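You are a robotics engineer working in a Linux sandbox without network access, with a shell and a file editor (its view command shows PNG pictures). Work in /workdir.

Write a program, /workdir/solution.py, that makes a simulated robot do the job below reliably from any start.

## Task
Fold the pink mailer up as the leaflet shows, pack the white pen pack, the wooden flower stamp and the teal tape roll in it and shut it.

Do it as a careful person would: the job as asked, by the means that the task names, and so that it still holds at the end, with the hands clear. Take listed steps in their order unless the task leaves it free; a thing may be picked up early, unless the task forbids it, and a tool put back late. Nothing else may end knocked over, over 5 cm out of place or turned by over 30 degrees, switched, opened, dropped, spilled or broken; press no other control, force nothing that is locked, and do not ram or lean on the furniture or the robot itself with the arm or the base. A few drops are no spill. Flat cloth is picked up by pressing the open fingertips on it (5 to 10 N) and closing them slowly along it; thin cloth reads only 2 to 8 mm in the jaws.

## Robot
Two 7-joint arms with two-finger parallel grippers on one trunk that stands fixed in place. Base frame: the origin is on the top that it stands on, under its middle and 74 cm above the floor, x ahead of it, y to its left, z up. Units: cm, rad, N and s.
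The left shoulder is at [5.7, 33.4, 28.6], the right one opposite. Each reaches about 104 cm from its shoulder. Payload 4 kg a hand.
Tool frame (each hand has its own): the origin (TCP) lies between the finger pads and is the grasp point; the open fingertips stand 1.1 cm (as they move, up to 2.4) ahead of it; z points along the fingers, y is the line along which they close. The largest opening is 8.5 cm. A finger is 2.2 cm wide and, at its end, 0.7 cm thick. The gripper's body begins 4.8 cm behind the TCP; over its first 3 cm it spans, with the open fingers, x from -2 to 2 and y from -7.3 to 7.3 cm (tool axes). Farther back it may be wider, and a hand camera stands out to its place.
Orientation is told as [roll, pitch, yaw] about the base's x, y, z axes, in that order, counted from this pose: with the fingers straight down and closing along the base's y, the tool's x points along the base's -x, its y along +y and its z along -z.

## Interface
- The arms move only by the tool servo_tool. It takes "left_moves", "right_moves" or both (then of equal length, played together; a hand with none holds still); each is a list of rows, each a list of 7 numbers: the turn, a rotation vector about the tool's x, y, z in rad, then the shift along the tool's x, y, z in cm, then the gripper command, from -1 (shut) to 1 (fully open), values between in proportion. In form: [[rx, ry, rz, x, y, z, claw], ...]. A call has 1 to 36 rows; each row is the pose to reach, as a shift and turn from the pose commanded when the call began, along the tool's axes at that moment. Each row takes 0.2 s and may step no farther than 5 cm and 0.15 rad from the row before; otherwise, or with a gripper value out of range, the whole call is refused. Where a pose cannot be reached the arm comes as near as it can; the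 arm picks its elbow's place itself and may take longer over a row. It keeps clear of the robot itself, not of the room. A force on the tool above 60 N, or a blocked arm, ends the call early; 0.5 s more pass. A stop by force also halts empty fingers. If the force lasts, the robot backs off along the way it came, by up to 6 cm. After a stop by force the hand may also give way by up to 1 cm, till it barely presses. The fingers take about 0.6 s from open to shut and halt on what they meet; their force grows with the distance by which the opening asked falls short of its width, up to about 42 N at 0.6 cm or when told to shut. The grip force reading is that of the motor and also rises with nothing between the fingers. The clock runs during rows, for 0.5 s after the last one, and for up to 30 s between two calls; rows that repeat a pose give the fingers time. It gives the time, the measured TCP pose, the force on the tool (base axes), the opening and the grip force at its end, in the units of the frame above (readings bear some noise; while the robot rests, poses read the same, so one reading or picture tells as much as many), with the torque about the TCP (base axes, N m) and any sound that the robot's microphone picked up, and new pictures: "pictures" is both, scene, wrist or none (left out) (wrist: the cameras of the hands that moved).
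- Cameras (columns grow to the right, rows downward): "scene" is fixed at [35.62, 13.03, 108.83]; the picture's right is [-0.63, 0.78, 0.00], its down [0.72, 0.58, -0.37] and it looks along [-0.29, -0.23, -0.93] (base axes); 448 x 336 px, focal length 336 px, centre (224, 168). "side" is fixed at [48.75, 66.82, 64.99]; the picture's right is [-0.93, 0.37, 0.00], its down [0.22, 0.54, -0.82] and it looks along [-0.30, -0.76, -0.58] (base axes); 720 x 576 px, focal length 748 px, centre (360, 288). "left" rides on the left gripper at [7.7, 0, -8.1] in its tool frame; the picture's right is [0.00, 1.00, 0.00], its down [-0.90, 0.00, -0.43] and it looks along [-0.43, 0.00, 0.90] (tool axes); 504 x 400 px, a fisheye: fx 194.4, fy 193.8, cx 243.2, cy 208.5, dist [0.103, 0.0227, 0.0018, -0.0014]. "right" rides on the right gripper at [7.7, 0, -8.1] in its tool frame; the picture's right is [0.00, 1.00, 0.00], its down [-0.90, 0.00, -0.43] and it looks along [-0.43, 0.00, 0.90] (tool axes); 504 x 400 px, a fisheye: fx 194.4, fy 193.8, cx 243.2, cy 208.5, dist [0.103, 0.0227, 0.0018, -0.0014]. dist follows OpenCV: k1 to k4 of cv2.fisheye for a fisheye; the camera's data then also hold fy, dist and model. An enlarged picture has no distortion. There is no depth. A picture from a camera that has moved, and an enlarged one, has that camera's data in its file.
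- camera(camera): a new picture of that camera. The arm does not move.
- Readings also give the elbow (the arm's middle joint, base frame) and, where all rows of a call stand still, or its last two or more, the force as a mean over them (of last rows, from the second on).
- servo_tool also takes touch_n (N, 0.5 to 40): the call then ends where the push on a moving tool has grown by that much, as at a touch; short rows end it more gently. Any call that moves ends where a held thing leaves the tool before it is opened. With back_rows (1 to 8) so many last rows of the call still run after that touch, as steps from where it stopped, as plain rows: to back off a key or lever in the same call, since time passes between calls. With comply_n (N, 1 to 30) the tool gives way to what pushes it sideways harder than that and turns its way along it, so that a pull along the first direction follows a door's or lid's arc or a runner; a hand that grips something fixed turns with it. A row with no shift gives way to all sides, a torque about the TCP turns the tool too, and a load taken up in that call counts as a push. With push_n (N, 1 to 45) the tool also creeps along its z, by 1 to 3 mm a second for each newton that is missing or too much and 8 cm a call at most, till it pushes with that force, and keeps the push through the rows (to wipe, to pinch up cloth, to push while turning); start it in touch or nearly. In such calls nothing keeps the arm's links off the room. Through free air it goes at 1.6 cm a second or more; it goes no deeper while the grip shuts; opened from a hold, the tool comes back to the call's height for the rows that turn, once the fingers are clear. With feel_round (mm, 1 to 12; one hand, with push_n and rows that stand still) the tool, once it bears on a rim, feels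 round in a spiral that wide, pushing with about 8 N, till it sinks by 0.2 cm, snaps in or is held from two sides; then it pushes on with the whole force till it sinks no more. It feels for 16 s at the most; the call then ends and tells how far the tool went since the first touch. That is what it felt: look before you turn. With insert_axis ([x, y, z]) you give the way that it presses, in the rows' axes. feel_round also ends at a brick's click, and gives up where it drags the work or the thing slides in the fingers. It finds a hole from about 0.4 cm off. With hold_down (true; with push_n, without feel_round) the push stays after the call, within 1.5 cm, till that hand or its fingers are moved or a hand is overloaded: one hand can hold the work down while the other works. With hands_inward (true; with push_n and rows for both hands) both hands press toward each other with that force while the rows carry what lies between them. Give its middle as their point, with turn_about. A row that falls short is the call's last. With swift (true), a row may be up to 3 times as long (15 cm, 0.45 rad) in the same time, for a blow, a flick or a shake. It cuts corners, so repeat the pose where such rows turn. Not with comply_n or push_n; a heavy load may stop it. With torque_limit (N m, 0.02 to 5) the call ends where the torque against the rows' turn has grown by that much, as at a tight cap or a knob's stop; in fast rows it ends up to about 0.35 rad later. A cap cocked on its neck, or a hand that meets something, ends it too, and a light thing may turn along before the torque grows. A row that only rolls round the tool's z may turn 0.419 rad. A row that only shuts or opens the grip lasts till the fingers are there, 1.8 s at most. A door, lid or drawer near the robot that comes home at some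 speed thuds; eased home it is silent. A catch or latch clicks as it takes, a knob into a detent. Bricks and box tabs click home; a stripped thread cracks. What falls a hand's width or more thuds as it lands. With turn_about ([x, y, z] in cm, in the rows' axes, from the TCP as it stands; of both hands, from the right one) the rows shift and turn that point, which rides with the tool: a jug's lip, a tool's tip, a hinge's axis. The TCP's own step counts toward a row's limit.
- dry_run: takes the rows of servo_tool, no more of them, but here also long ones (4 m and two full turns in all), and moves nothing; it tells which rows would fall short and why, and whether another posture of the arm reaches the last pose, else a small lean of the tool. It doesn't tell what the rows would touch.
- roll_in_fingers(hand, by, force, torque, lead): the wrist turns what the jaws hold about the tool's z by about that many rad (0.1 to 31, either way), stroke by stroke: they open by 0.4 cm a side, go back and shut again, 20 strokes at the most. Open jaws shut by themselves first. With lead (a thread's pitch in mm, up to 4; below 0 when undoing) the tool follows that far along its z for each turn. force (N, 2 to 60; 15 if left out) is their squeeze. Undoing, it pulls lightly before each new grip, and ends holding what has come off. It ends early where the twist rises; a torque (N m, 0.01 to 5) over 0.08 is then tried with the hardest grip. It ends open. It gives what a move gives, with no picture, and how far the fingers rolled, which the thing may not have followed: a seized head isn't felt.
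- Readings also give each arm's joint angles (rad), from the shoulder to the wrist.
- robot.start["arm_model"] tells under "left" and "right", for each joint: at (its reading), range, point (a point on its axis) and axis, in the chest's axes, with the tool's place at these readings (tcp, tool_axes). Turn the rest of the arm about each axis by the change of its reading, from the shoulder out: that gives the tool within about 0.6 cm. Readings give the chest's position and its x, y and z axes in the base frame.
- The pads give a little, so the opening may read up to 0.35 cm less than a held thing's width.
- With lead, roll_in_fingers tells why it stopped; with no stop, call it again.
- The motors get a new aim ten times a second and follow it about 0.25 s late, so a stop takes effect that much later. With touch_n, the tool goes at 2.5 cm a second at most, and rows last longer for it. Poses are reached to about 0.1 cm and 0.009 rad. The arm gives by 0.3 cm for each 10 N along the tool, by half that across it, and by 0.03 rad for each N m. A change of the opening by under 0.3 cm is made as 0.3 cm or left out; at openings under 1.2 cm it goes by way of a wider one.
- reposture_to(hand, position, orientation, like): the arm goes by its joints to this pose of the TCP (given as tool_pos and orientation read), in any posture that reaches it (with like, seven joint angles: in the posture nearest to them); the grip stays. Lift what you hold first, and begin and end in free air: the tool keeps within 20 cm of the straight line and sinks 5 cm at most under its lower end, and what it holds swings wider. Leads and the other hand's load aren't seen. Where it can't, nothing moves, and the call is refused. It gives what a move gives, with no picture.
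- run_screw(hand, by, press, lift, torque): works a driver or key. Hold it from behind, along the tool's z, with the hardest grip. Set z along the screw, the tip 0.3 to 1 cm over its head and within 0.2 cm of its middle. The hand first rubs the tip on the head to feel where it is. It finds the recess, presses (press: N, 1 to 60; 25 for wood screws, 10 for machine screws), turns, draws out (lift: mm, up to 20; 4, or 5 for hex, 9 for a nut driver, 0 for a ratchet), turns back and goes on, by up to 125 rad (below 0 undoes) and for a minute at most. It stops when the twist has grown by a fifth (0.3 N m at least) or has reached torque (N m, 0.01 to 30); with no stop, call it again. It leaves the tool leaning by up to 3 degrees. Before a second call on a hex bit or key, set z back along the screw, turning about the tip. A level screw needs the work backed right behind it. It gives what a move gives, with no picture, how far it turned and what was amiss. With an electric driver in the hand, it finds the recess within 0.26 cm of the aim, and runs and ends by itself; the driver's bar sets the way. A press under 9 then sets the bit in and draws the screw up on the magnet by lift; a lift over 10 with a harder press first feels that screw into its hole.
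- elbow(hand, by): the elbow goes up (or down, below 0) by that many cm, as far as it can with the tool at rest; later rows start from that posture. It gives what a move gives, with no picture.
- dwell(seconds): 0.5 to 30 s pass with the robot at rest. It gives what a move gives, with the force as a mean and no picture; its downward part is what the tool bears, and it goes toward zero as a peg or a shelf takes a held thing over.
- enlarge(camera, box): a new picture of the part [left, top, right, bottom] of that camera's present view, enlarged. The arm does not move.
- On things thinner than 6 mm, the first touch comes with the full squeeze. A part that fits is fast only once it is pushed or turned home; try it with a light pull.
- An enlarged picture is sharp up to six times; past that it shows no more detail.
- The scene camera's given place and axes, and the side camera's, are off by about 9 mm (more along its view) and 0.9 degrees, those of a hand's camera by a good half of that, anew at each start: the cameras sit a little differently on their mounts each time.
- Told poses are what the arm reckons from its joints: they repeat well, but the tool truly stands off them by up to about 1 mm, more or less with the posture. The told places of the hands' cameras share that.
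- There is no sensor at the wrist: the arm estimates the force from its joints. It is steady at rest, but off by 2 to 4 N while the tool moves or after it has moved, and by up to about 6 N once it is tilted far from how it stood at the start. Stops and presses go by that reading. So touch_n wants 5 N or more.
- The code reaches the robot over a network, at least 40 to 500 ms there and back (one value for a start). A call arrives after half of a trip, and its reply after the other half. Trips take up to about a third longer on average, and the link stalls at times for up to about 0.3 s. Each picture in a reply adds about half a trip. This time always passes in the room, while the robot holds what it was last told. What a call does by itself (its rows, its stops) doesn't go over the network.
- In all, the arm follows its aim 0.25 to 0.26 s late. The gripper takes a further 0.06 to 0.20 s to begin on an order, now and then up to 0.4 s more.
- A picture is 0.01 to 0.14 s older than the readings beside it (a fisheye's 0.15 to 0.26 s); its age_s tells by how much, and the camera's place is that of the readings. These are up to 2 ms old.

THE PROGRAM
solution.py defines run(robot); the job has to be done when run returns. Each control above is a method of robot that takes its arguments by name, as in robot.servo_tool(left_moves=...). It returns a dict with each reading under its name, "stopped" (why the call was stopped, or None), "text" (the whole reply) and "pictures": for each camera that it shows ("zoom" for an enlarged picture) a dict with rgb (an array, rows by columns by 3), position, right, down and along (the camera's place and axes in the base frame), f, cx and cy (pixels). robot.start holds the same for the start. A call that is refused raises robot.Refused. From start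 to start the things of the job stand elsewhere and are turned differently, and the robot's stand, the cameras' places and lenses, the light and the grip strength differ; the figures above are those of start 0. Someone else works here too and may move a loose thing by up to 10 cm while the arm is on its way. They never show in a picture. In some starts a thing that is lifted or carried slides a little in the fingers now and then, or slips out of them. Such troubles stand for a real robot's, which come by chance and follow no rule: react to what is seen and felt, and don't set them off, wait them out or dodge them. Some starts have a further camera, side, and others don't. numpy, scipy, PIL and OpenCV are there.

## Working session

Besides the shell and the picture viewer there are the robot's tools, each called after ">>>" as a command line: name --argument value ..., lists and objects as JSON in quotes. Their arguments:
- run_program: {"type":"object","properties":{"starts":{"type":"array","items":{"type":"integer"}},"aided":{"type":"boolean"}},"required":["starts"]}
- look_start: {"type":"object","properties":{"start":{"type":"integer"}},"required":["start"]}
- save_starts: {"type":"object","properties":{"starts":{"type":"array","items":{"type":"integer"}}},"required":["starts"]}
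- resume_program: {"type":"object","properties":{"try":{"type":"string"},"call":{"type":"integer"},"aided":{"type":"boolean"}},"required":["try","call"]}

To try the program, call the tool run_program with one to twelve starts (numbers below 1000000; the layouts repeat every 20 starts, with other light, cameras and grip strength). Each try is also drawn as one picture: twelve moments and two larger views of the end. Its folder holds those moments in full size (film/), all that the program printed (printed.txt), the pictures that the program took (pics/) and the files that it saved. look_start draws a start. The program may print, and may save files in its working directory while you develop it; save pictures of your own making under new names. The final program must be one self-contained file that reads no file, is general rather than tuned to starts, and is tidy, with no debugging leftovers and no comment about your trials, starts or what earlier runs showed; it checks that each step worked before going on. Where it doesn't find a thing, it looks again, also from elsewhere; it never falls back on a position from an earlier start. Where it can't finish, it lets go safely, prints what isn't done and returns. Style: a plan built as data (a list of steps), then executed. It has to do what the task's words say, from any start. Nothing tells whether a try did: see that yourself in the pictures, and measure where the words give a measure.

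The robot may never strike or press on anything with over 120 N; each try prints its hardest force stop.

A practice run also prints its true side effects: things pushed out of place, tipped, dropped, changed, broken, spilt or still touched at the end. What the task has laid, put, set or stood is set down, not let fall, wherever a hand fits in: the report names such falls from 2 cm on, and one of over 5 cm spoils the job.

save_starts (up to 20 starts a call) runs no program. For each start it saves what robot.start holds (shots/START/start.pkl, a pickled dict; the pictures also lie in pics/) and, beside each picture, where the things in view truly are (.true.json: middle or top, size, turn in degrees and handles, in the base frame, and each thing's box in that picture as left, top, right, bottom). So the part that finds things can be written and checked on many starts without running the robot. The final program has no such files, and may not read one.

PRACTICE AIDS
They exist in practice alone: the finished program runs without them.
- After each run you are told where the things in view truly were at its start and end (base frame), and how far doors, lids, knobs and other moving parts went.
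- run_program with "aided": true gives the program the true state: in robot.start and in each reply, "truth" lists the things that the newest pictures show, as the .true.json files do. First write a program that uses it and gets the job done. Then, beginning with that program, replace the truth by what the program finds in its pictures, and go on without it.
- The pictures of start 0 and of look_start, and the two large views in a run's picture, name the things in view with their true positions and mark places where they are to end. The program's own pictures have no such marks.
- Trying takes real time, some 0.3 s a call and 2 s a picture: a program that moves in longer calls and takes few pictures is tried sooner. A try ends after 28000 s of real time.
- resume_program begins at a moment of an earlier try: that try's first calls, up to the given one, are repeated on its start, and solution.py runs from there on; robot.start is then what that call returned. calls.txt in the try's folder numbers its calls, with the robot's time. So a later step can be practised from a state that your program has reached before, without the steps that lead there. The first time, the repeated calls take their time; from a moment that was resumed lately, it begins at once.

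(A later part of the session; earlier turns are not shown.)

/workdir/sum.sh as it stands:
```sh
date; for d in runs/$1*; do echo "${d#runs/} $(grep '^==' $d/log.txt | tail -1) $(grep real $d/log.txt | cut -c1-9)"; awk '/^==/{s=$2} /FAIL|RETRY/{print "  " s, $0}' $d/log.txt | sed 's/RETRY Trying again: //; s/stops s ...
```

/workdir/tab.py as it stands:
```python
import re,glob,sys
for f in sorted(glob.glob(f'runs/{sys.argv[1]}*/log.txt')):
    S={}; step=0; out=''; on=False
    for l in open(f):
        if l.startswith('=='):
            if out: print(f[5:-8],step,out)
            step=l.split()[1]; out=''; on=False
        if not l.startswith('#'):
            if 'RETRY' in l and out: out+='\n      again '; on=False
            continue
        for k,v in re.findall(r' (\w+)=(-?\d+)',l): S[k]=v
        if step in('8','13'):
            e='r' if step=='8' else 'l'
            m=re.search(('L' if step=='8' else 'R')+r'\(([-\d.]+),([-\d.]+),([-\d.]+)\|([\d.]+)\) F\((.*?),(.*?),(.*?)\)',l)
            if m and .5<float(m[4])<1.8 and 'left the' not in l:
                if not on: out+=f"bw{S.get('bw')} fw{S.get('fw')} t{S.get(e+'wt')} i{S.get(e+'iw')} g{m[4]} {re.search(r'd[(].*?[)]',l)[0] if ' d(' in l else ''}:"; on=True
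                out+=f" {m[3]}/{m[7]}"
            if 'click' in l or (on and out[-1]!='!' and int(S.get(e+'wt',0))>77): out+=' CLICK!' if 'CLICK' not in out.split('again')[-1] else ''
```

>>> run_program --starts '[410,411,412,413,414,415,416,417,418,419]' --aided true

```text
start 410: the program ran to its end; ended at 429 s after 260 calls; force stops 0; side effects: mailer front is still touched; picture: runs/073_start410/film.png
truly, at the start (base frame, cm): pink mailer middle [24.8, -22.1, 0.2], turned 107.0 degrees; white pen pack middle [7.7, 16.7, 1.8], turned 90.0 degrees; pink mailer inside top [24.4, -22.2, 0.3], turned 107.0 degrees; wooden flower stamp middle [20.5, 14.8, 1.8], turned -180.0 degrees; teal tape roll middle [28.2, 18.3, 1.7], turned 90.0 degrees; pink mailer left front ear middle [36.4, -30.3, 0.2], turned to -0.0 degrees (shut 90.0, open 0.0); pink mailer front wall middle [33.1, -19.5, 0.2], turned to -0.0 degrees (shut 90.0, open 0.0); pink mailer left outer wall middle [28.6, -34.5, 0.2], turned to -0.0 degrees (shut 90.0, open 0.0); pink mailer left wall top middle [29.8, -38.3, 0.2], turned to 0.0 degrees (shut 90.0, open 0.0); pink mailer right front ear middle [29.7, -8.7, 0.2], turned to -0.0 degrees (shut 90.0, open 0.0); pink mailer left inner wall middle [30.9, -42.0, 0.2], turned to 0.0 degrees (shut 90.0, open 0.0); pink mailer right inner wall middle [18.6, -2.1, 0.2], turned to 0.0 degrees (shut 90.0, open 0.0); order board middle [15.7, 16.7, 0.5], turned 90.0 degrees; pink mailer left back ear middle [19.8, -35.4, 0.2], turned to 0.0 degrees (shut 90.0, open 0.0); pink mailer right wall top middle [19.8, -5.8, 0.2], turned to 0.0 degrees (shut 90.0, open 0.0); pink mailer right outer wall middle [20.9, -9.6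, 0.2], turned to -0.0 degrees (shut 90.0, open 0.0)
truly, at the end (base frame, cm): pink mailer middle [26.0, -8.0, 0.2], turned 104.0 degrees; white pen pack middle [7.7, 16.7, 1.8], turned 90.0 degrees; pink mailer inside top [25.6, -8.1, 0.3], turned 104.0 degrees; wooden flower stamp middle [20.5, 14.8, 1.8], turned -180.0 degrees; teal tape roll middle [28.2, 18.3, 1.7], turned 90.0 degrees; pink mailer right front ear middle [26.6, 1.5, 3.7], turned to 89.5 degrees (shut 90.0, open 0.0); pink mailer left inner wall middle [31.1, -28.2, 0.3], turned to 1.0 degrees (shut 90.0, open 0.0); pink mailer left wall top middle [30.1, -24.4, 0.2], turned to 1.0 degrees (shut 90.0, open 0.0); pink mailer right wall top middle [23.8, 0.8, 7.5], turned to 87.9 degrees (shut 90.0, open 0.0); pink mailer right inner wall middle [23.9, 0.4, 3.9], turned to 91.5 degrees (shut 90.0, open 0.0); pink mailer right outer wall middle [23.7, 1.1, 3.8], turned to 89.6 degrees (shut 90.0, open 0.0); pink mailer front wall middle [31.0, -6.7, 3.8], turned to 90.0 degrees (shut 90.0, open 0.0); pink mailer left outer wall middle [29.2, -20.6, 0.2], turned to 0.1 degrees (shut 90.0, open 0.0); pink mailer right back ear middle [21.0, 0.1, 3.7], turned to 89.5 degrees (shut 90.0, open 0.0); pink mailer left back ear middle [23.2, -20.2, 3.6], turned to -12.3 degrees (shut 90.0, open 0.0); pink mailer left front ear middle [30.9, -15.8, 3.7], turned to 95.3 degrees (shut 90.0, open 0.0)
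truly, parts that move: pink mailer left front ear turns from 90 (shut) to 0 (open) degrees: -0 at the start, -0.2 to 159.3 on the way, 95.3 at the end; pink mailer front wall turns from 90 (shut) to 0 (open) degrees: -0 at the start, -6.1 to 90.3 on the way, 90 at the end; pink mailer left outer wall turns from 90 (shut) to 0 (open) degrees: -0 at the start, -0 to 3 on the way, 0.1 at the end; pink mailer left wall top turns from 90 (shut) to 0 (open) degrees: 0 at the start, 0 to 4.8 on the way, 1 at the end; pink mailer right front ear turns from 90 (shut) to 0 (open) degrees: -0 at the start, -0 to 156.2 on the way, 89.5 at the end; pink mailer left inner wall turns from 90 (shut) to 0 (open) degrees: 0 at the start, 0 to 1.2 on the way, 1 at the end; pink mailer right inner wall turns from 90 (shut) to 0 (open) degrees: 0 at the start, 0 to 101.4 on the way, 91.5 at the end; pink mailer left back ear turns from 90 (shut) to 0 (open) degrees: 0 at the start, -27.9 to 0.1 on the way, -12.3 at the end

start 411: the program ran to its end; ended at 637 s after 464 calls; force stops 0; side effects: none; picture: runs/073_start411/film.png
truly, at the start (base frame, cm): pink mailer middle [20.1, -20.8, 0.2], turned 69.0 degrees; white pen pack middle [8.3, 15.1, 1.8], turned 96.0 degrees; pink mailer inside top [19.7, -20.7, 0.3], turned 69.0 degrees; wooden flower stamp middle [21.3, 14.5, 1.8], turned -174.0 degrees; teal tape roll middle [28.5, 18.9, 1.7], turned 96.0 degrees; pink mailer right inner wall middle [27.5, -1.3, 0.2], turned to 0.0 degrees (shut 90.0, open 0.0); pink mailer right wall top middle [26.1, -4.9, 0.2], turned to 0.0 degrees (shut 90.0, open 0.0); pink mailer right front ear middle [32.2, -13.3, 0.2], turned to -0.0 degrees (shut 90.0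, open 0.0); pink mailer right outer wall middle [24.7, -8.7, 0.2], turned to -0.0 degrees (shut 90.0, open 0.0); order board middle [16.3, 16.0, 0.5], turned 96.0 degrees; pink mailer front wall middle [28.3, -23.9, 0.2], turned to -0.0 degrees (shut 90.0, open 0.0); pink mailer left front ear middle [24.2, -34.4, 0.2], turned to -0.0 degrees (shut 90.0, open 0.0); pink mailer right back ear middle [16.0, -7.2, 0.2], turned to 0.0 degrees (shut 90.0, open 0.0)
truly, at the end (base frame, cm): pink mailer middle [26.2, -7.9, 0.2], turned 104.0 degrees; white pen pack middle [28.0, -7.3, 1.2], turned -165.0 degrees; pink mailer inside top [25.8, -8.0, 0.3], turned 104.0 degrees; teal tape roll middle [24.7, -11.9, 1.1], turned 94.0 degrees; pink mailer right wall top middle [23.9, 0.8, 7.5], turned to 86.0 degrees (shut 90.0, open 0.0); pink mailer right front ear middle [26.8, 1.5, 3.7], turned to 89.5 degrees (shut 90.0, open 0.0); pink mailer right lid wing middle [23.9, 0.0, 4.6], turned to 89.5 degrees (shut 90.0, open 0.0); pink mailer right outer wall middle [23.9, 1.1, 3.8], turned to 89.6 degrees (shut 90.0, open 0.0); pink mailer right inner wall middle [24.0, 0.4, 3.9], turned to 93.4 degrees (shut 90.0, open 0.0); pink mailer right back ear middle [21.2, 0.1, 3.6], turned to 89.5 degrees (shut 90.0, open 0.0); pink mailer left wall top middle [28.4, -16.7, 7.4], turned to 91.7 degrees (shut 90.0, open 0.0); pink mailer lid middle [26.2, -8.0, 7.3], turned to 90.9 degrees (shut 90.0, open 0.0); pink mailer front wall middle [31.2, -6.6, 3.8], turned to 89.4 degrees (shut 90.0, open 0.0); pink mailer tuck flap middle [30.9, -6.7, 3.8], turned to 88.7 degrees (shut 90.0, open 0.0); pink mailer left front ear middle [31.2, -15.9, 3.7], turned to 89.6 degrees (shut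 90.0, open 0.0); order board middle [16.3, 16.0, 0.5], turned 96.0 degrees
truly, parts that move: pink mailer right inner wall turns from 90 (shut) to 0 (open) degrees: 0 at the start, 0 to 109.7 on the way, 93.4 at the end; pink mailer right wall top turns from 90 (shut) to 0 (open) degrees: 0 at the start, 0 to 91.3 on the way, 86 at the end; pink mailer right front ear turns from 90 (shut) to 0 (open) degrees: -0 at the start, -0 to 157 on the way, 89.5 at the end; pink mailer right outer wall turns from 90 (shut) to 0 (open) degrees: -0 at the start, -0.1 to 90.4 on the way, 89.6 at the end; pink mailer front wall turns from 90 (shut) to 0 (open) degrees: -0 at the start, -7.4 to 90.4 on the way, 89.4 at the end; pink mailer left front ear turns from 90 (shut) to 0 (open) degrees: -0 at the start, -0.1 to 156.2 on the way, 89.6 at the end; pink mailer right back ear turns from 90 (shut) to 0 (open) degrees: 0 at the start, -28.1 to 156.6 on the way, 89.5 at the end; pink mailer left outer wall turns from 90 (shut) to 0 (open) degrees: -0 at the start, -0 to 90.4 on the way, 89.6 at the end

start 412: the program ran to its end; ended at 709 s after 561 calls; force stops 0; side effects: none; picture: runs/073_start412/film.png
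truly, at the start (base frame, cm): pink mailer middle [19.3, -5.6, 0.2], turned 23.0 degrees; white pen pack middle [58.1, 21.6, 1.8], turned -110.0 degrees; pink mailer inside top [19.2, -5.2, 0.3], turned 23.0 degrees; wooden flower stamp middle [46.7, 27.7, 1.8], turned -20.0 degrees; teal tape roll middle [38.3, 27.0, 1.7], turned -109.0 degrees; pink mailer right inner wall middle [38.5, 2.6, 0.2], turned to 0.0 degrees (shut 90.0, open 0.0); pink mailer right wall top middle [35.0, 1.1, 0.2], turned to 0.0 degrees (shut 90.0, open 0.0); pink mailer right front ear middle [33.1, -9.1, 0.2], turned to -0.0 degrees (shut 90.0, open 0.0); pink mailer right outer wall middle [31.3, -0.5, 0.2], turned to -0.0 degrees (shut 90.0, open 0.0); order board middle [50.6, 24.3, 0.5], turned -110.0 degrees; pink mailer right back ear middle [26.3, 6.8, 0.2], turned to 0.0 degrees (shut 90.0, open 0.0); yellow t-shirt middle [26.4, 45.7, 2.2], its own corners (two of the hem, then the upper outer ends) [[31.6, 43.8, 0.3], [25.7, 45.6, 0.2], [28.5, 52.4, 0.1], [21.4, 34.5, 0.1]], the middle of its top edge [20.7, 46.5, 0.2], 22% lying open; pink mailer front wall middle [22.8, -13.7, 0.2], turned to -0.0 degrees (shut 90.0, open 0.0); pink mailer right lid wing middle [22.5, 14.6, 0.2], turned to 0.0 degrees (shut 90.0, open 0.0); pink mailer back wall middle [15.9, 2.5, 0.2], turned to -0.0 degrees (shut 90.0, open 0.0); pink mailer left front ear middle [12.4, -18.0, 0.2], turned to -0.0 degrees (shut 90.0, open 0.0)
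truly, at the end (base frame, cm): pink mailer middle [26.0, -8.2, 0.2], turned 104.0 degrees; white pen pack middle [27.9, -7.6, 1.2], turned -166.0 degrees; pink mailer inside top [25.6, -8.3, 0.3], turned 104.0 degrees; wooden flower stamp middle [22.8, -5.6, 1.2], turned 15.0 degrees; teal tape roll middle [24.4, -12.3, 1.1], turned -142.0 degrees; pink mailer right wall top middle [23.8, 0.5, 7.5], turned to 80.8 degrees (shut 90.0, open 0.0); pink mailer right front ear middle [26.7, 1.2, 3.7], turned to 89.5 degrees (shut 90.0, open 0.0); pink mailer right lid wing middle [23.9, -0.2, 4.7], turned to 89.2 degrees (shut 90.0, open 0.0); pink mailer right outer wall middle [23.8, 0.9, 3.8], turned to 89.7 degrees (shut 90.0, open 0.0); pink mailer right inner wall middle [23.9, 0.2, 4.0], turned to 98.5 degrees (shut 90.0, open 0.0); pink mailer right back ear middle [21.1, -0.1, 3.6], turned to 89.5 degrees (shut 90.0, open 0.0); pink mailer left wall top middle [28.1, -17.0, 7.4], turned to 94.4 degrees (shut 90.0, open 0.0); pink mailer lid middle [26.0, -8.2, 7.4], turned to 89.6 degrees (shut 90.0, open 0.0); pink mailer left front ear middle [31.0, -16.3, 3.7], turned to 89.5 degrees (shut 90.0, open 0.0); pink mailer tuck flap middle [30.7, -7.0, 4.0], turned to 90.1 degrees (shut 90.0, open 0.0); pink mailer front wall middle [31.0, -7.0, 3.8], turned to 89.3 degrees (shut 90.0, open 0.0)
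truly, parts that move: pink mailer right inner wall turns from 90 (shut) to 0 (open) degrees: 0 at the start, -0.1 to 116.5 on the way, 98.5 at the end; pink mailer right wall top turns from 90 (shut) to 0 (open) degrees: 0 at the start, -0.1 to 83.1 on the way, 80.8 at the end; pink mailer right front ear turns from 90 (shut) to 0 (open) degrees: -0 at the start, -0 to 157.5 on the way, 89.5 at the end; pink mailer right outer wall turns from 90 (shut) to 0 (open) degrees: -0 at the start, -0 to 90.4 on the way, 89.7 at the end; pink mailer right back ear turns from 90 (shut) to 0 (open) degrees: 0 at the start, -27.9 to 153.9 on the way, 89.5 at the end; pink mailer front wall turns from 90 (shut) to 0 (open) degrees: -0 at the start, -7.2 to 90.7 on the way, 89.3 at the end; pink mailer right lid wing turns from 90 (shut) to 0 (open) degrees: 0 at the start, -0.7 to 154.1 on the way, 89.2 at the end; pink mailer back wall turns from 90 (shut) to 0 (open) degrees: -0 at the start, -0 to 147.2 on the way, 91 at the end

start 413: the program ran to its end; ended at 592 s after 468 calls; force stops 0; side effects: none; picture: runs/073_start413/film.png
truly, at the start (base frame, cm): pink mailer middle [20.3, -19.9, 0.2], turned 94.0 degrees; white pen pack middle [7.0, 14.7, 1.8], turned 90.0 degrees; pink mailer inside top [19.9, -19.9, 0.3], turned 94.0 degrees; wooden flower stamp middle [19.8, 12.7, 1.8], turned 180.0 degrees; teal tape roll middle [27.5, 16.2, 1.7], turned 90.0 degrees; pink mailer left front ear middle [29.6, -30.6, 0.2], turned to -0.0 degrees (shut 90.0, open 0.0); pink mailer front wall middle [29.0, -19.3, 0.2], turned to -0.0 degrees (shut 90.0, open 0.0); pink mailer right front ear middle [28.2, -8.1, 0.2], turned to -0.0 degrees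 (shut 90.0, open 0.0); pink mailer left outer wall middle [21.1, -32.9, 0.2], turned to -0.0 degrees (shut 90.0, open 0.0); pink mailer left wall top middle [21.4, -36.8, 0.2], turned to 0.0 degrees (shut 90.0, open 0.0); pink mailer right inner wall middle [19.0, 1.0, 0.2], turned to 0.0 degrees (shut 90.0, open 0.0); pink mailer left inner wall middle [21.6, -40.7, 0.2], turned to 0.0 degrees (shut 90.0, open 0.0); pink mailer right wall top middle [19.2, -2.9, 0.2], turned to 0.0 degrees (shut 90.0, open 0.0); pink mailer right outer wall middle [19.5, -6.9, 0.2], turned to -0.0 degrees (shut 90.0, open 0.0); order board middle [15.0, 14.7, 0.5], turned 90.0 degrees
truly, at the end (base frame, cm): pink mailer middle [26.1, -7.9, 0.2], turned 104.0 degrees; white pen pack middle [27.9, -7.4, 1.2], turned -166.0 degrees; pink mailer inside top [25.7, -8.0, 0.3], turned 104.0 degrees; wooden flower stamp middle [22.7, -5.2, 1.2], turned -166.0 degrees; teal tape roll middle [24.3, -11.9, 1.1], turned 87.0 degrees; pink mailer right wall top middle [24.0, 0.9, 7.5], turned to 86.6 degrees (shut 90.0, open 0.0); pink mailer right front ear middle [26.8, 1.6, 3.7], turned to 89.5 degrees (shut 90.0, open 0.0); pink mailer right lid wing middle [24.0, 0.1, 4.6], turned to 89.2 degrees (shut 90.0, open 0.0); pink mailer right outer wall middle [23.9, 1.2, 3.8], turned to 89.6 degrees (shut 90.0, open 0.0); pink mailer right inner wall middle [24.1, 0.5, 3.9], turned to 92.9 degrees (shut 90.0, open 0.0); pink mailer right back ear middle [21.3, 0.2, 3.6], turned to 89.5 degrees (shut 90.0, open 0.0); pink mailer left wall top middle [28.3, -16.6, 7.4], turned to 92.6 degrees (shut 90.0, open 0.0); pink mailer lid middle [26.1, -7.9, 7.3], turned to 90.8 degrees (shut 90.0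, open 0.0); pink mailer front wall middle [31.2, -6.6, 3.8], turned to 89.4 degrees (shut 90.0, open 0.0); pink mailer tuck flap middle [30.9, -6.7, 3.8], turned to 88.9 degrees (shut 90.0, open 0.0); pink mailer left front ear middle [31.1, -15.9, 3.7], turned to 89.5 degrees (shut 90.0, open 0.0)
truly, parts that move: pink mailer left front ear turns from 90 (shut) to 0 (open) degrees: -0 at the start, -0.1 to 155.9 on the way, 89.5 at the end; pink mailer front wall turns from 90 (shut) to 0 (open) degrees: -0 at the start, -7.3 to 90.6 on the way, 89.4 at the end; pink mailer right front ear turns from 90 (shut) to 0 (open) degrees: -0 at the start, -0 to 159.1 on the way, 89.5 at the end; pink mailer left outer wall turns from 90 (shut) to 0 (open) degrees: -0 at the start, -0.1 to 90.3 on the way, 89.6 at the end; pink mailer left wall top turns from 90 (shut) to 0 (open) degrees: 0 at the start, 0 to 99 on the way, 92.6 at the end; pink mailer right inner wall turns from 90 (shut) to 0 (open) degrees: 0 at the start, 0 to 109.2 on the way, 92.9 at the end; pink mailer left inner wall turns from 90 (shut) to 0 (open) degrees: 0 at the start, 0 to 108.1 on the way, 86.8 at the end; pink mailer right wall top turns from 90 (shut) to 0 (open) degrees: 0 at the start, 0 to 94.6 on the way, 86.6 at the end

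start 414: the program ran to its end; ended at 709 s after 473 calls; force stops 0; side effects: none; picture: runs/073_start414/film.png
truly, at the start (base frame, cm): pink mailer middle [25.5, -20.0, 0.2], turned 112.0 degrees; white pen pack middle [7.4, 19.3, 1.8], turned 80.0 degrees; pink mailer inside top [25.1, -20.1, 0.3], turned 112.0 degrees; wooden flower stamp middle [19.7, 15.2, 1.8], turned 170.0 degrees; teal tape roll middle [27.9, 17.4, 1.7], turned 80.0 degrees; pink mailer left front ear middle [37.7, -27.1, 0.2], turned to -0.0 degrees (shut 90.0, open 0.0); pink mailer front wall middle [33.6, -16.7, 0.2], turned to -0.0 degrees (shut 90.0, open 0.0); pink mailer left outer wall middle [30.4, -32.0, 0.2], turned to -0.0 degrees (shut 90.0, open 0.0); pink mailer left wall top middle [31.9, -35.7, 0.2], turned to 0.0 degrees (shut 90.0, open 0.0); pink mailer left inner wall middle [33.4, -39.3, 0.2], turned to 0.0 degrees (shut 90.0, open 0.0); pink mailer right front ear middle [29.2, -6.3, 0.2], turned to -0.0 degrees (shut 90.0, open 0.0); pink mailer left back ear middle [21.7, -33.7, 0.2], turned to 0.0 degrees (shut 90.0, open 0.0); pink mailer back wall middle [17.3, -23.3, 0.2], turned to -0.0 degrees (shut 90.0, open 0.0); pink mailer right outer wall middle [20.5, -8.0, 0.2], turned to -0.0 degrees (shut 90.0, open 0.0); order board middle [15.3, 18.0, 0.5], turned 80.0 degrees; pink mailer right wall top middle [19.0, -4.3, 0.2], turned to 0.0 degrees (shut 90.0, open 0.0)
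truly, at the end (base frame, cm): pink mailer middle [26.0, -7.9, 0.2], turned 103.0 degrees; white pen pack middle [27.8, -7.8, 1.2], turned -167.0 degrees; wooden flower stamp middle [22.5, -5.2, 1.2], turned -168.0 degrees; teal tape roll middle [24.0, -12.0, 1.1], turned 80.0 degrees; pink mailer right wall top middle [23.9, 0.8, 7.5], turned to 84.9 degrees (shut 90.0, open 0.0); pink mailer right front ear middle [26.7, 1.5, 3.7], turned to 89.5 degrees (shut 90.0, open 0.0); pink mailer right lid wing middle [23.9, 0.0, 4.6], turned to 89.2 degrees (shut 90.0, open 0.0); pink mailer right outer wall middle [23.8, 1.2, 3.8], turned to 89.6 degrees (shut 90.0, open 0.0); pink mailer right inner wall middle [24.0, 0.5, 4.0], turned to 94.5 degrees (shut 90.0, open 0.0); pink mailer left wall top middle [28.1, -16.7, 7.4], turned to 91.5 degrees (shut 90.0, open 0.0); pink mailer lid middle [26.0, -7.9, 7.3], turned to 91.1 degrees (shut 90.0, open 0.0); pink mailer front wall middle [31.0, -6.7, 3.8], turned to 89.3 degrees (shut 90.0, open 0.0); pink mailer tuck flap middle [30.7, -6.8, 3.8], turned to 88.5 degrees (shut 90.0, open 0.0); pink mailer left front ear middle [30.9, -16.0, 3.7], turned to 89.5 degrees (shut 90.0, open 0.0); pink mailer left outer wall middle [28.1, -17.0, 3.8], turned to 89.6 degrees (shut 90.0, open 0.0); pink mailer left inner wall middle [28.0, -16.3, 3.9], turned to 88.0 degrees (shut 90.0, open 0.0)
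truly, parts that move: pink mailer left front ear turns from 90 (shut) to 0 (open) degrees: -0 at the start, -0.1 to 156.7 on the way, 89.5 at the end; pink mailer front wall turns from 90 (shut) to 0 (open) degrees: -0 at the start, -6.4 to 90.9 on the way, 89.3 at the end; pink mailer left outer wall turns from 90 (shut) to 0 (open) degrees: -0 at the start, -0 to 90.4 on the way, 89.6 at the end; pink mailer left wall top turns from 90 (shut) to 0 (open) degrees: 0 at the start, 0 to 98.7 on the way, 91.5 at the end; pink mailer left inner wall turns from 90 (shut) to 0 (open) degrees: 0 at the start, 0 to 109.6 on the way, 88 at the end; pink mailer right front ear turns from 90 (shut) to 0 (open) degrees: -0 at the start, -0 to 158.6 on the way, 89.5 at the end; pink mailer left back ear turns from 90 (shut) to 0 (open) degrees: 0 at the start, -33.6 to 161.1 on the way, 89.5 at the end; pink mailer back wall turns from 90 (shut) to 0 (open) degrees: -0 at the start, -0 to 148.6 on the way, 91 at the end

start 415: the program ran to its end; ended at 586 s after 478 calls; force stops 0; side effects: none; picture: runs/073_start415/film.png
truly, at the start (base frame, cm): pink mailer middle [24.4, -12.3, 0.2], turned 27.0 degrees; white pen pack middle [39.1, 27.5, 1.8], turned 50.0 degrees; pink mailer inside top [24.2, -11.9, 0.3], turned 27.0 degrees; wooden flower stamp middle [47.7, 17.8, 1.8], turned 140.0 degrees; teal tape roll middle [55.8, 15.6, 1.7], turned 50.0 degrees; pink mailer right front ear middle [38.3, -14.9, 0.2], turned to -0.0 degrees (shut 90.0, open 0.0); pink mailer right inner wall middle [43.0, -2.9, 0.2], turned to 0.0 degrees (shut 90.0, open 0.0); pink mailer right wall top middle [39.5, -4.6, 0.2], turned to 0.0 degrees (shut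 90.0, open 0.0); pink mailer right outer wall middle [36.0, -6.4, 0.2], turned to -0.0 degrees (shut 90.0, open 0.0); order board middle [45.2, 22.4, 0.5], turned 50.0 degrees; pink mailer front wall middle [28.3, -20.1, 0.2], turned to -0.0 degrees (shut 90.0, open 0.0); pink mailer right back ear middle [30.5, 0.5, 0.2], turned to 0.0 degrees (shut 90.0, open 0.0); pink mailer back wall middle [20.4, -4.4, 0.2], turned to -0.0 degrees (shut 90.0, open 0.0); pink mailer right lid wing middle [26.2, 8.1, 0.2], turned to 0.0 degrees (shut 90.0, open 0.0); yellow t-shirt middle [26.4, 45.8, 2.2], its own corners (two of the hem, then the upper outer ends) [[31.6, 43.9, 0.3], [25.7, 45.6, 0.2], [28.4, 52.4, 0.1], [21.4, 34.5, 0.1]], the middle of its top edge [20.7, 46.5, 0.2], 22% lying open; pink mailer left front ear middle [18.2, -25.1, 0.2], turned to -0.0 degrees (shut 90.0, open 0.0)
truly, at the end (base frame, cm): pink mailer middle [26.2, -8.1, 0.2], turned 104.0 degrees; white pen pack middle [28.1, -7.5, 1.2], turned 14.0 degrees; pink mailer inside top [25.8, -8.2, 0.3], turned 104.0 degrees; wooden flower stamp middle [23.0, -5.4, 1.2], turned -166.0 degrees; teal tape roll middle [24.5, -12.1, 1.1], turned 36.0 degrees; pink mailer right wall top middle [24.0, 0.7, 7.5], turned to 85.6 degrees (shut 90.0, open 0.0); pink mailer right front ear middle [26.8, 1.4, 3.7], turned to 89.5 degrees (shut 90.0, open 0.0); pink mailer right lid wing middle [24.0, -0.1, 4.7], turned to 89.2 degrees (shut 90.0, open 0.0); pink mailer right outer wall middle [23.9, 1.0, 3.8], turned to 89.6 degrees (shut 90.0, open 0.0); pink mailer right inner wall middle [24.1, 0.3, 3.9], turned to 93.8 degrees (shut 90.0, open 0.0); pink mailer right back ear middle [21.3, 0.0, 3.6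], turned to 89.5 degrees (shut 90.0, open 0.0); pink mailer left wall top middle [28.3, -16.8, 7.4], turned to 92.9 degrees (shut 90.0, open 0.0); pink mailer lid middle [26.1, -8.1, 7.3], turned to 90.4 degrees (shut 90.0, open 0.0); pink mailer tuck flap middle [30.9, -6.9, 3.9], turned to 89.3 degrees (shut 90.0, open 0.0); pink mailer front wall middle [31.2, -6.8, 3.8], turned to 89.4 degrees (shut 90.0, open 0.0); pink mailer left front ear middle [31.2, -16.1, 3.7], turned to 89.8 degrees (shut 90.0, open 0.0)
truly, parts that move: pink mailer right front ear turns from 90 (shut) to 0 (open) degrees: -0 at the start, -0 to 158.2 on the way, 89.5 at the end; pink mailer right inner wall turns from 90 (shut) to 0 (open) degrees: 0 at the start, 0 to 110 on the way, 93.8 at the end; pink mailer right wall top turns from 90 (shut) to 0 (open) degrees: 0 at the start, 0 to 92 on the way, 85.6 at the end; pink mailer right outer wall turns from 90 (shut) to 0 (open) degrees: -0 at the start, -0 to 90.4 on the way, 89.6 at the end; pink mailer front wall turns from 90 (shut) to 0 (open) degrees: -0 at the start, -7.8 to 90.5 on the way, 89.4 at the end; pink mailer right back ear turns from 90 (shut) to 0 (open) degrees: 0 at the start, -27.9 to 154.7 on the way, 89.5 at the end; pink mailer back wall turns from 90 (shut) to 0 (open) degrees: -0 at the start, -0 to 147.2 on the way, 91 at the end; pink mailer right lid wing turns from 90 (shut) to 0 (open) degrees: 0 at the start, 0 to 153.9 on the way, 89.2 at the end

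start 416: the program ran to its end; ended at 612 s after 466 calls; force stops 0; side effects: none; picture: runs/073_start416/film.png
truly, at the start (base frame, cm): pink mailer middle [21.1, -22.3, 0.2], turned 106.0 degrees; white pen pack middle [8.0, 18.4, 1.8], turned 89.0 degrees; pink mailer inside top [20.7, -22.4, 0.3], turned 106.0 degrees; wooden flower stamp middle [20.8, 16.1, 1.8], turned 179.0 degrees; teal tape roll middle [28.6, 19.4, 1.7], turned 89.0 degrees; pink mailer left front ear middle [32.6, -30.7, 0.2], turned to -0.0 degrees (shut 90.0, open 0.0); pink mailer front wall middle [29.5, -19.8, 0.2], turned to -0.0 degrees (shut 90.0, open 0.0); order board middle [16.0, 18.2, 0.5], turned 89.0 degrees; pink mailer right front ear middle [26.2, -9.1, 0.2], turned to -0.0 degrees (shut 90.0, open 0.0); pink mailer left outer wall middle [24.8, -34.8, 0.2], turned to -0.0 degrees (shut 90.0, open 0.0); pink mailer left wall top middle [25.9, -38.6, 0.2], turned to 0.0 degrees (shut 90.0, open 0.0); pink mailer left inner wall middle [27.0, -42.3, 0.2], turned to 0.0 degrees (shut 90.0, open 0.0); pink mailer right inner wall middle [15.2, -2.3, 0.2], turned to 0.0 degrees (shut 90.0, open 0.0); pink mailer right wall top middle [16.3, -6.0, 0.2], turned to 0.0 degrees (shut 90.0, open 0.0); pink mailer right outer wall middle [17.4, -9.8, 0.2], turned to -0.0 degrees (shut 90.0, open 0.0); pink mailer left back ear middle [16.0, -35.6, 0.2], turned to 0.0 degrees (shut 90.0, open 0.0)
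truly, at the end (base frame, cm): pink mailer middle [26.1, -7.8, 0.2], turned 104.0 degrees; white pen pack middle [28.0, -7.4, 1.2], turned 15.0 degrees; pink mailer inside top [25.7, -7.9, 0.3], turned 104.0 degrees; wooden flower stamp middle [22.8, -5.3, 1.2], turned -166.0 degrees; teal tape roll middle [24.6, -11.8, 1.1], turned 82.0 degrees; pink mailer right wall top middle [23.9, 0.9, 7.5], turned to 84.9 degrees (shut 90.0, open 0.0); pink mailer right front ear middle [26.7, 1.6, 3.7], turned to 89.5 degrees (shut 90.0, open 0.0); pink mailer right lid wing middle [23.9, 0.1, 4.6], turned to 89.2 degrees (shut 90.0, open 0.0); pink mailer right outer wall middle [23.8, 1.3, 3.8], turned to 89.6 degrees (shut 90.0, open 0.0); pink mailer right inner wall middle [24.0, 0.6, 4.0], turned to 94.5 degrees (shut 90.0, open 0.0); pink mailer right back ear middle [21.2, 0.3, 3.6], turned to 89.5 degrees (shut 90.0, open 0.0); pink mailer left wall top middle [28.3, -16.6, 7.4], turned to 93.6 degrees (shut 90.0, open 0.0); pink mailer lid middle [26.1, -7.8, 7.3], turned to 91.1 degrees (shut 90.0, open 0.0); pink mailer front wall middle [31.1, -6.6, 3.8], turned to 89.3 degrees (shut 90.0, open 0.0); pink mailer tuck flap middle [30.8, -6.6, 3.8], turned to 88.6 degrees (shut 90.0, open 0.0); pink mailer left front ear middle [31.1, -15.8, 3.7], turned to 89.5 degrees (shut 90.0, open 0.0)
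truly, parts that move: pink mailer left front ear turns from 90 (shut) to 0 (open) degrees: -0 at the start, -0.1 to 156.9 on the way, 89.5 at the end; pink mailer front wall turns from 90 (shut) to 0 (open) degrees: -0 at the start, -6.8 to 90.6 on the way, 89.3 at the end; pink mailer right front ear turns from 90 (shut) to 0 (open) degrees: -0 at the start, -0 to 160.4 on the way, 89.5 at the end; pink mailer left outer wall turns from 90 (shut) to 0 (open) degrees: -0 at the start, -0 to 90.4 on the way, 89.6 at the end; pink mailer left wall top turns from 90 (shut) to 0 (open) degrees: 0 at the start, 0 to 99.2 on the way, 93.6 at the end; pink mailer left inner wall turns from 90 (shut) to 0 (open) degrees: 0 at the start, 0 to 109.6 on the way, 85.8 at the end; pink mailer right inner wall turns from 90 (shut) to 0 (open) degrees: 0 at the start, 0 to 109.3 on the way, 94.5 at the end; pink mailer right wall top turns from 90 (shut) to 0 (open) degrees: 0 at the start, 0 to 88.7 on the way, 84.9 at the end

start 417: the program ran to its end; ended at 813 s after 475 calls; force stops 0; side effects: none; picture: runs/073_start417/film.png
truly, at the start (base frame, cm): pink mailer middle [24.4, -18.8, 0.2], turned 120.0 degrees; white pen pack middle [7.4, 19.0, 1.8], turned 85.0 degrees; pink mailer inside top [24.0, -19.0, 0.3], turned 120.0 degrees; wooden flower stamp middle [19.9, 15.8, 1.8], turned 175.0 degrees; teal tape roll middle [27.9, 18.6, 1.7], turned 85.0 degrees; pink mailer left front ear middle [37.5, -24.2, 0.2], turned to -0.0 degrees (shut 90.0, open 0.0); pink mailer left inner wall middle [34.7, -36.9, 0.2], turned to 0.0 degrees (shut 90.0, open 0.0); pink mailer left wall top middle [32.8, -33.5, 0.2], turned to 0.0 degrees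 (shut 90.0, open 0.0); pink mailer left outer wall middle [30.8, -30.0, 0.2], turned to -0.0 degrees (shut 90.0, open 0.0); pink mailer front wall middle [32.0, -14.4, 0.2], turned to -0.0 degrees (shut 90.0, open 0.0); order board middle [15.4, 18.3, 0.5], turned 85.0 degrees; pink mailer right front ear middle [26.3, -4.7, 0.2], turned to -0.0 degrees (shut 90.0, open 0.0); pink mailer left back ear middle [22.5, -32.8, 0.2], turned to 0.0 degrees (shut 90.0, open 0.0); pink mailer right inner wall middle [14.0, -0.7, 0.2], turned to 0.0 degrees (shut 90.0, open 0.0); pink mailer right wall top middle [15.9, -4.0, 0.2], turned to 0.0 degrees (shut 90.0, open 0.0); pink mailer right outer wall middle [17.9, -7.5, 0.2], turned to -0.0 degrees (shut 90.0, open 0.0)
truly, at the end (base frame, cm): pink mailer middle [26.0, -7.9, 0.2], turned 104.0 degrees; white pen pack middle [27.8, -7.7, 1.2], turned -167.0 degrees; pink mailer inside top [25.6, -8.0, 0.3], turned 104.0 degrees; wooden flower stamp middle [22.6, -5.4, 1.2], turned -166.0 degrees; teal tape roll middle [24.1, -12.1, 1.1], turned 81.0 degrees; pink mailer right wall top middle [23.9, 0.9, 7.5], turned to 85.1 degrees (shut 90.0, open 0.0); pink mailer right front ear middle [26.7, 1.6, 3.7], turned to 89.5 degrees (shut 90.0, open 0.0); pink mailer right lid wing middle [23.9, 0.1, 4.6], turned to 89.4 degrees (shut 90.0, open 0.0); pink mailer right outer wall middle [23.8, 1.2, 3.8], turned to 89.6 degrees (shut 90.0, open 0.0); pink mailer right inner wall middle [24.0, 0.5, 4.0], turned to 94.3 degrees (shut 90.0, open 0.0); pink mailer right back ear middle [21.2, 0.2, 3.6], turned to 89.5 degrees (shut 90.0, open 0.0); pink mailer left wall top middle [28.2, -16.6, 7.4], turned to 93.3 degrees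 (shut 90.0, open 0.0); pink mailer lid middle [26.0, -7.9, 7.3], turned to 90.9 degrees (shut 90.0, open 0.0); pink mailer front wall middle [31.1, -6.7, 3.8], turned to 89.3 degrees (shut 90.0, open 0.0); pink mailer tuck flap middle [30.8, -6.7, 3.8], turned to 88.7 degrees (shut 90.0, open 0.0); pink mailer left front ear middle [31.0, -16.0, 3.7], turned to 89.5 degrees (shut 90.0, open 0.0)
truly, parts that move: pink mailer left front ear turns from 90 (shut) to 0 (open) degrees: -0 at the start, -0.1 to 155.6 on the way, 89.5 at the end; pink mailer left inner wall turns from 90 (shut) to 0 (open) degrees: 0 at the start, 0 to 109.9 on the way, 86.1 at the end; pink mailer left wall top turns from 90 (shut) to 0 (open) degrees: 0 at the start, 0 to 99.2 on the way, 93.3 at the end; pink mailer left outer wall turns from 90 (shut) to 0 (open) degrees: -0 at the start, -0.2 to 90.4 on the way, 89.6 at the end; pink mailer front wall turns from 90 (shut) to 0 (open) degrees: -0 at the start, -5.2 to 90.6 on the way, 89.3 at the end; pink mailer right front ear turns from 90 (shut) to 0 (open) degrees: -0 at the start, -0 to 158.6 on the way, 89.5 at the end; pink mailer left back ear turns from 90 (shut) to 0 (open) degrees: 0 at the start, -31.1 to 161.2 on the way, 89.5 at the end; pink mailer right inner wall turns from 90 (shut) to 0 (open) degrees: 0 at the start, 0 to 110 on the way, 94.3 at the end

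start 418: the program ran to its end; ended at 770 s after 468 calls; force stops 0; side effects: none; picture: runs/073_start418/film.png
truly, at the start (base frame, cm): pink mailer middle [19.2, -3.5, 0.2], turned 39.0 degrees; white pen pack middle [54.0, 21.0, 1.8], turned -121.0 degrees; pink mailer inside top [18.9, -3.2, 0.3], turned 39.0 degrees; wooden flower stamp middle [44.1, 29.3, 1.8], turned -31.0 degrees; teal tape roll middle [35.7, 30.3, 1.7], turned -121.0 degrees; pink mailer right front ear middle [33.4, -3.1, 0.2], turned to -0.0 degrees (shut 90.0, open 0.0); pink mailer right inner wall middle [35.4, 9.7, 0.2], turned to 0.0 degrees (shut 90.0, open 0.0); pink mailer right wall top middle [32.4, 7.2, 0.2], turned to 0.0 degrees (shut 90.0, open 0.0); pink mailer right outer wall middle [29.3, 4.7, 0.2], turned to -0.0 degrees (shut 90.0, open 0.0); order board middle [47.2, 25.1, 0.5], turned -121.0 degrees; pink mailer front wall middle [24.7, -10.3, 0.2], turned to -0.0 degrees (shut 90.0, open 0.0); yellow t-shirt middle [26.4, 45.8, 2.2], its own corners (two of the hem, then the upper outer ends) [[31.6, 43.9, 0.3], [25.7, 45.6, 0.2], [28.4, 52.4, 0.1], [21.4, 34.5, 0.1]], the middle of its top edge [20.7, 46.5, 0.2], 22% lying open; pink mailer right back ear middle [22.5, 10.3, 0.2], turned to 0.0 degrees (shut 90.0, open 0.0); pink mailer back wall middle [13.6, 3.4, 0.2], turned to -0.0 degrees (shut 90.0, open 0.0); pink mailer left front ear middle [15.9, -17.3, 0.2], turned to -0.0 degrees (shut 90.0, open 0.0); pink mailer right lid wing middle [16.7, 16.9, 0.2], turned to 0.0 degrees (shut 90.0, open 0.0)
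truly, at the end (base frame, cm): pink mailer middle [25.9, -7.8, 0.2], turned 103.0 degrees; white pen pack middle [27.8, -7.5, 1.2], turned -166.0 degrees; pink mailer inside top [25.5, -7.8, 0.3], turned 103.0 degrees; wooden flower stamp middle [22.5, -5.0, 1.2], turned 12.0 degrees; teal tape roll middle [23.9, -11.7, 1.1], turned -150.0 degrees; pink mailer right wall top middle [23.9, 1.0, 7.5], turned to 87.4 degrees (shut 90.0, open 0.0); pink mailer right front ear middle [26.7, 1.7, 3.7], turned to 89.5 degrees (shut 90.0, open 0.0); pink mailer right lid wing middle [23.9, 0.2, 4.7], turned to 89.6 degrees (shut 90.0, open 0.0); pink mailer right outer wall middle [23.8, 1.4, 3.8], turned to 89.6 degrees (shut 90.0, open 0.0); pink mailer right inner wall middle [24.0, 0.7, 3.9], turned to 92.0 degrees (shut 90.0, open 0.0); pink mailer right back ear middle [21.2, 0.4, 3.6], turned to 89.5 degrees (shut 90.0, open 0.0); pink mailer lid middle [25.9, -7.8, 7.4], turned to 89.8 degrees (shut 90.0, open 0.0); pink mailer left wall top middle [28.0, -16.5, 7.4], turned to 92.5 degrees (shut 90.0, open 0.0); pink mailer tuck flap middle [30.7, -6.7, 4.0], turned to 89.8 degrees (shut 90.0, open 0.0); pink mailer front wall middle [31.0, -6.6, 3.8], turned to 89.3 degrees (shut 90.0, open 0.0); pink mailer left front ear middle [30.8, -15.9, 3.7], turned to 89.9 degrees (shut 90.0, open 0.0)
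truly, parts that move: pink mailer right front ear turns from 90 (shut) to 0 (open) degrees: -0 at the start, -0 to 156.8 on the way, 89.5 at the end; pink mailer right inner wall turns from 90 (shut) to 0 (open) degrees: 0 at the start, 0 to 108.7 on the way, 92 at the end; pink mailer right wall top turns from 90 (shut) to 0 (open) degrees: 0 at the start, -0.1 to 95.6 on the way, 87.4 at the end; pink mailer right outer wall turns from 90 (shut) to 0 (open) degrees: -0 at the start, -0.1 to 90.4 on the way, 89.6 at the end; pink mailer front wall turns from 90 (shut) to 0 (open) degrees: -0 at the start, -7 to 91 on the way, 89.3 at the end; pink mailer right back ear turns from 90 (shut) to 0 (open) degrees: 0 at the start, -31.9 to 157.3 on the way, 89.5 at the end; pink mailer back wall turns from 90 (shut) to 0 (open) degrees: -0 at the start, -0 to 148.2 on the way, 91 at the end; pink mailer left front ear turns from 90 (shut) to 0 (open) degrees: -0 at the start, -0 to 158.1 on the way, 89.9 at the end

start 419: the program ran to its end; ended at 622 s after 469 calls; force stops 0; side effects: none; picture: runs/073_start419/film.png
truly, at the start (base frame, cm): pink mailer middle [21.8, -19.2, 0.2], turned 99.0 degrees; white pen pack middle [7.5, 14.8, 1.8], turned 89.0 degrees; pink mailer inside top [21.4, -19.2, 0.3], turned 99.0 degrees; wooden flower stamp middle [20.2, 12.6, 1.8], turned 179.0 degrees; teal tape roll middle [28.0, 15.9, 1.7], turned 89.0 degrees; pink mailer left front ear middle [32.1, -28.9, 0.2], turned to -0.0 degrees (shut 90.0, open 0.0); pink mailer front wall middle [30.4, -17.8, 0.2], turned to -0.0 degrees (shut 90.0, open 0.0); pink mailer right front ear middle [28.5, -6.7, 0.2], turned to -0.0 degrees (shut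 90.0, open 0.0); pink mailer left wall top middle [24.5, -35.9, 0.2], turned to 0.0 degrees (shut 90.0, open 0.0); pink mailer left outer wall middle [23.9, -32.0, 0.2], turned to -0.0 degrees (shut 90.0, open 0.0); pink mailer left inner wall middle [25.1, -39.8, 0.2], turned to 0.0 degrees (shut 90.0, open 0.0); pink mailer right inner wall middle [18.5, 1.4, 0.2], turned to 0.0 degrees (shut 90.0, open 0.0); pink mailer right wall top middle [19.1, -2.4, 0.2], turned to 0.0 degrees (shut 90.0, open 0.0); order board middle [15.5, 14.7, 0.5], turned 89.0 degrees; pink mailer right outer wall middle [19.7, -6.3, 0.2], turned to -0.0 degrees (shut 90.0, open 0.0)
truly, at the end (base frame, cm): pink mailer middle [26.2, -7.8, 0.2], turned 104.0 degrees; white pen pack middle [28.1, -7.6, 1.2], turned -166.0 degrees; pink mailer inside top [25.8, -7.9, 0.3], turned 104.0 degrees; wooden flower stamp middle [22.8, -5.2, 1.2], turned -166.0 degrees; teal tape roll middle [24.2, -11.9, 1.1], turned 80.0 degrees; pink mailer right wall top middle [24.0, 0.9, 7.5], turned to 85.8 degrees (shut 90.0, open 0.0); pink mailer right front ear middle [26.8, 1.6, 3.7], turned to 89.5 degrees (shut 90.0, open 0.0); pink mailer right lid wing middle [24.0, 0.1, 4.6], turned to 89.4 degrees (shut 90.0, open 0.0); pink mailer right outer wall middle [23.9, 1.3, 3.8], turned to 89.6 degrees (shut 90.0, open 0.0); pink mailer right inner wall middle [24.1, 0.6, 3.9], turned to 93.6 degrees (shut 90.0, open 0.0); pink mailer right back ear middle [21.3, 0.3, 3.6], turned to 89.5 degrees (shut 90.0, open 0.0); pink mailer lid middle [26.1, -7.8, 7.3], turned to 90.8 degrees (shut 90.0, open 0.0); pink mailer left wall top middle [28.3, -16.6, 7.4], turned to 91.4 degrees (shut 90.0, open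 0.0); pink mailer front wall middle [31.2, -6.6, 3.8], turned to 89.3 degrees (shut 90.0, open 0.0); pink mailer tuck flap middle [30.9, -6.6, 3.8], turned to 88.8 degrees (shut 90.0, open 0.0); pink mailer left front ear middle [31.1, -15.9, 3.7], turned to 89.9 degrees (shut 90.0, open 0.0)
truly, parts that move: pink mailer left front ear turns from 90 (shut) to 0 (open) degrees: -0 at the start, -0.1 to 159.1 on the way, 89.9 at the end; pink mailer front wall turns from 90 (shut) to 0 (open) degrees: -0 at the start, -5.3 to 90.7 on the way, 89.3 at the end; pink mailer right front ear turns from 90 (shut) to 0 (open) degrees: -0 at the start, -0 to 157.3 on the way, 89.5 at the end; pink mailer left wall top turns from 90 (shut) to 0 (open) degrees: 0 at the start, 0 to 99.3 on the way, 91.4 at the end; pink mailer left outer wall turns from 90 (shut) to 0 (open) degrees: -0 at the start, -0 to 90.4 on the way, 89.6 at the end; pink mailer left inner wall turns from 90 (shut) to 0 (open) degrees: 0 at the start, 0 to 109 on the way, 88 at the end; pink mailer right inner wall turns from 90 (shut) to 0 (open) degrees: 0 at the start, 0 to 110 on the way, 93.6 at the end; pink mailer right wall top turns from 90 (shut) to 0 (open) degrees: 0 at the start, 0 to 93.5 on the way, 85.8 at the end
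```

```bash
cd /workdir && sh sum.sh 073; python3 tab.py 073; for d in runs/073*; do echo -n "${d#runs/} "; awk '/^==/{s=$2} s>=19&&s<=21&&/see#/' $d/log.txt | sed 's/.*err([^)]*)//' | tr '\n' ';'; echo; done
```

```text
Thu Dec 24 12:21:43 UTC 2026
073_start410 == 10 fold in the second front ear #179 288s real 1095
  10 the ear stands out | right joints allow a turn about the tool's z of: [5.236, -3.84]
  10 the ear stands out | right joints allow a turn about the tool's z of: [5.236, -3.84]
  10 the ear stands out | right joints allow a turn about the tool's z of: [5.236, -3.84]
  10 FAIL Failed('the ear stands out')
073_start411 == END 464 real 1440
073_start412 == END 561 real 1702
  8 the finger is not under the wall | right joints allow a turn about the tool's z of: [5.585, -3.316]
  8 the wall's tab has not clicked home | left joints allow a turn about the tool's z of: [1.396, -5.236]
  17 stopped in row 1 (left hand): the held thing left the tool; the commanded pose is now the measured one | 
073_start413 == END 468 real 1367
073_start414 == END 473 real 1615
073_start415 == END 478 real 1336
  17 the wooden flower stamp is not where it was | left joints allow a turn about the tool's z of: [3.665, -4.
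073_start416 == END 466 real 1439
073_start417 == END 475 real 1762
073_start418 == END 468 real 1597
073_start419 == END 469 real 1444
073_start410 8 bw84 fw90 t79 i101 g1.0 d(-0.2,-0.3,0|1): 2.8/0 CLICK! 1.4/6 1.2/13
073_start411 8 bw83 fw90 t70 i110 g0.9 d(0.1,0.1,0|1): 2.6/-2 CLICK! 1.4/3 1.2/11
073_start411 13 bw89 fw90 t70 i107 g1.2 d(-0.0,-0.0,-1|0): 2.7/0 1.6/11 1.5/10 1.5/21 1.5/2 1.4/26 CLICK! 1.2/19
073_start412 8 bw80 fw89 t66 i113 g1.1 d(-0.1,-0.1,1|1): 2.7/-3 1.4/6 1.4/5 1.4/12 1.5/2 1.4/18 1.3/25 1.4/1 1.3/28 1.3/13
      again bw82 fw89 t62 i116 g1.1 d(-0.1,-0.1,1|1): 2.7/-4 1.4/5 1.4/3 1.4/11 1.5/2 1.4/17 1.3/23 1.3/2 1.2/27 CLICK! 1.2/10
073_start412 13 bw89 fw90 t71 i104 g1.4 d(-0.3,0.4,-2|1): 2.7/0 1.5/11 1.5/9 1.5/19 1.5/2 CLICK! 1.2/19
073_start413 8 bw84 fw90 t71 i109 g1.0 d(0.1,0.0,0|1): 2.7/-4 1.7/9 CLICK! 1.3/13
073_start413 13 bw89 fw90 t72 i108 g0.9 d(0.1,-0.1,-0|1): 2.8/-4 CLICK! 1.4/5 1.2/17
073_start414 8 bw83 fw91 t69 i109 g1.1 d(0.1,0.0,0|1): 2.6/-4 1.6/6 1.5/7 1.5/14 1.5/1 1.5/20 1.4/26 1.5/2 CLICK! 1.3/31 1.3/15
073_start414 13 bw89 fw90 t69 i108 g1.2 d(0.0,0.2,-1|0): 2.7/-2 1.5/8 1.5/10 1.5/21 1.5/0 CLICK! 1.3/22 1.2/17
073_start415 8 bw83 fw90 t70 i110 g1.0 d(0.1,-0.1,-0|1): 2.6/-5 1.8/8 CLICK! 1.2/10
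073_start415 13 bw89 fw90 t80 i99 g1.0 d(-0.1,0.3,-1|0): 2.7/-0 CLICK! 1.4/6 1.2/17
073_start416 8 bw82 fw91 t71 i109 g1.0 d(0.1,0.0,-0|1): 2.6/-4 CLICK! 1.4/7 1.3/16
073_start416 13 bw89 fw90 t70 i110 g1.0 d(0.1,-0.1,-0|0): 2.6/-4 CLICK! 1.4/7 1.2/21
073_start417 8 bw84 fw90 t69 i109 g1.1 d(-0.2,0.2,1|1): 2.6/-2 1.6/8 1.6/7 1.6/17 1.7/0 1.5/17 CLICK! 1.4/12
073_start417 13 bw89 fw90 t70 i107 g1.2 d(-0.0,0.0,0|1): 2.6/-3 1.5/9 1.5/10 1.5/18 1.5/-1 CLICK! 1.4/24 1.2/14
073_start418 8 bw85 fw91 t71 i109 g1.0 d(0.1,0.1,0|2): 2.5/-7 1.8/7 CLICK! 1.3/14
073_start418 13 bw89 fw90 t69 i108 g1.2 d(0.0,0.3,-2|0): 2.6/-2 1.6/10 1.5/11 1.5/19 1.5/0 1.3/21 CLICK! 1.2/17
073_start419 8 bw84 fw90 t69 i109 g1.1 d(0.1,0.0,-0|1): 2.5/-5 1.5/5 1.5/5 1.5/13 1.5/-1 1.4/17 CLICK! 1.2/11
073_start419 13 bw89 fw90 t69 i109 g1.1 d(0.0,0.0,-0|1): 2.7/-3 1.5/8 1.5/9 1.4/16 1.5/0 CLICK! 1.3/22 1.2/16
073_start410 
073_start411 ; fw=90~0/90; l=-3~0/-2; llw=89~1/90;;; l=-2~0/-2; rlw=90~0/90; l=1~0/-1 tf=48~0/49;
073_start412  POSE!; fw=90~0/90; l=-2~0/-2; llw=94~1/90;;; l=-1~0/-2; rlw=89~0/89; l=1~0/-0 tf=50~0/48;
073_start413 ; fw=90~0/90; l=-4~0/-3; llw=88~0/88;;; l=-3~0/-3; rlw=88~1/89; l=2~0/0 tf=48~0/48;
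073_start414 ; fw=90~0/90; l=-3~0/-3; llw=90~0/90;;; l=-2~0/-2; rlw=91~1/89; l=1~0/-1 tf=48~0/49;
073_start415 ; fw=90~0/90; l=-2~0/-2; llw=90~1/90;;; l=-2~0/-2; rlw=88~0/88; l=1~0/-1 tf=47~0/48;
073_start416 ; fw=90~0/90; l=-2~0/-2; llw=91~0/91;;; l=-2~0/-3; rlw=88~0/89; l=2~0/1 tf=48~1/48;
073_start417 ; fw=90~0/90; l=-3~0/-3; llw=89~1/90;;; l=-2~0/-3; rlw=89~1/90; l=3~0/1 tf=50~0/49;
073_start418 ; fw=90~0/90; l=-2~0/-2; llw=89~0/90;;; l=-2~0/-2; rlw=90~0/90; l=1~0/-1 tf=50~0/50;
073_start419 ; fw=90~0/90; l=-2~0/-2; llw=88~1/90;;; l=-2~0/-3; rlw=88~1/89; l=2~0/-1 tf=48~0/49;
```

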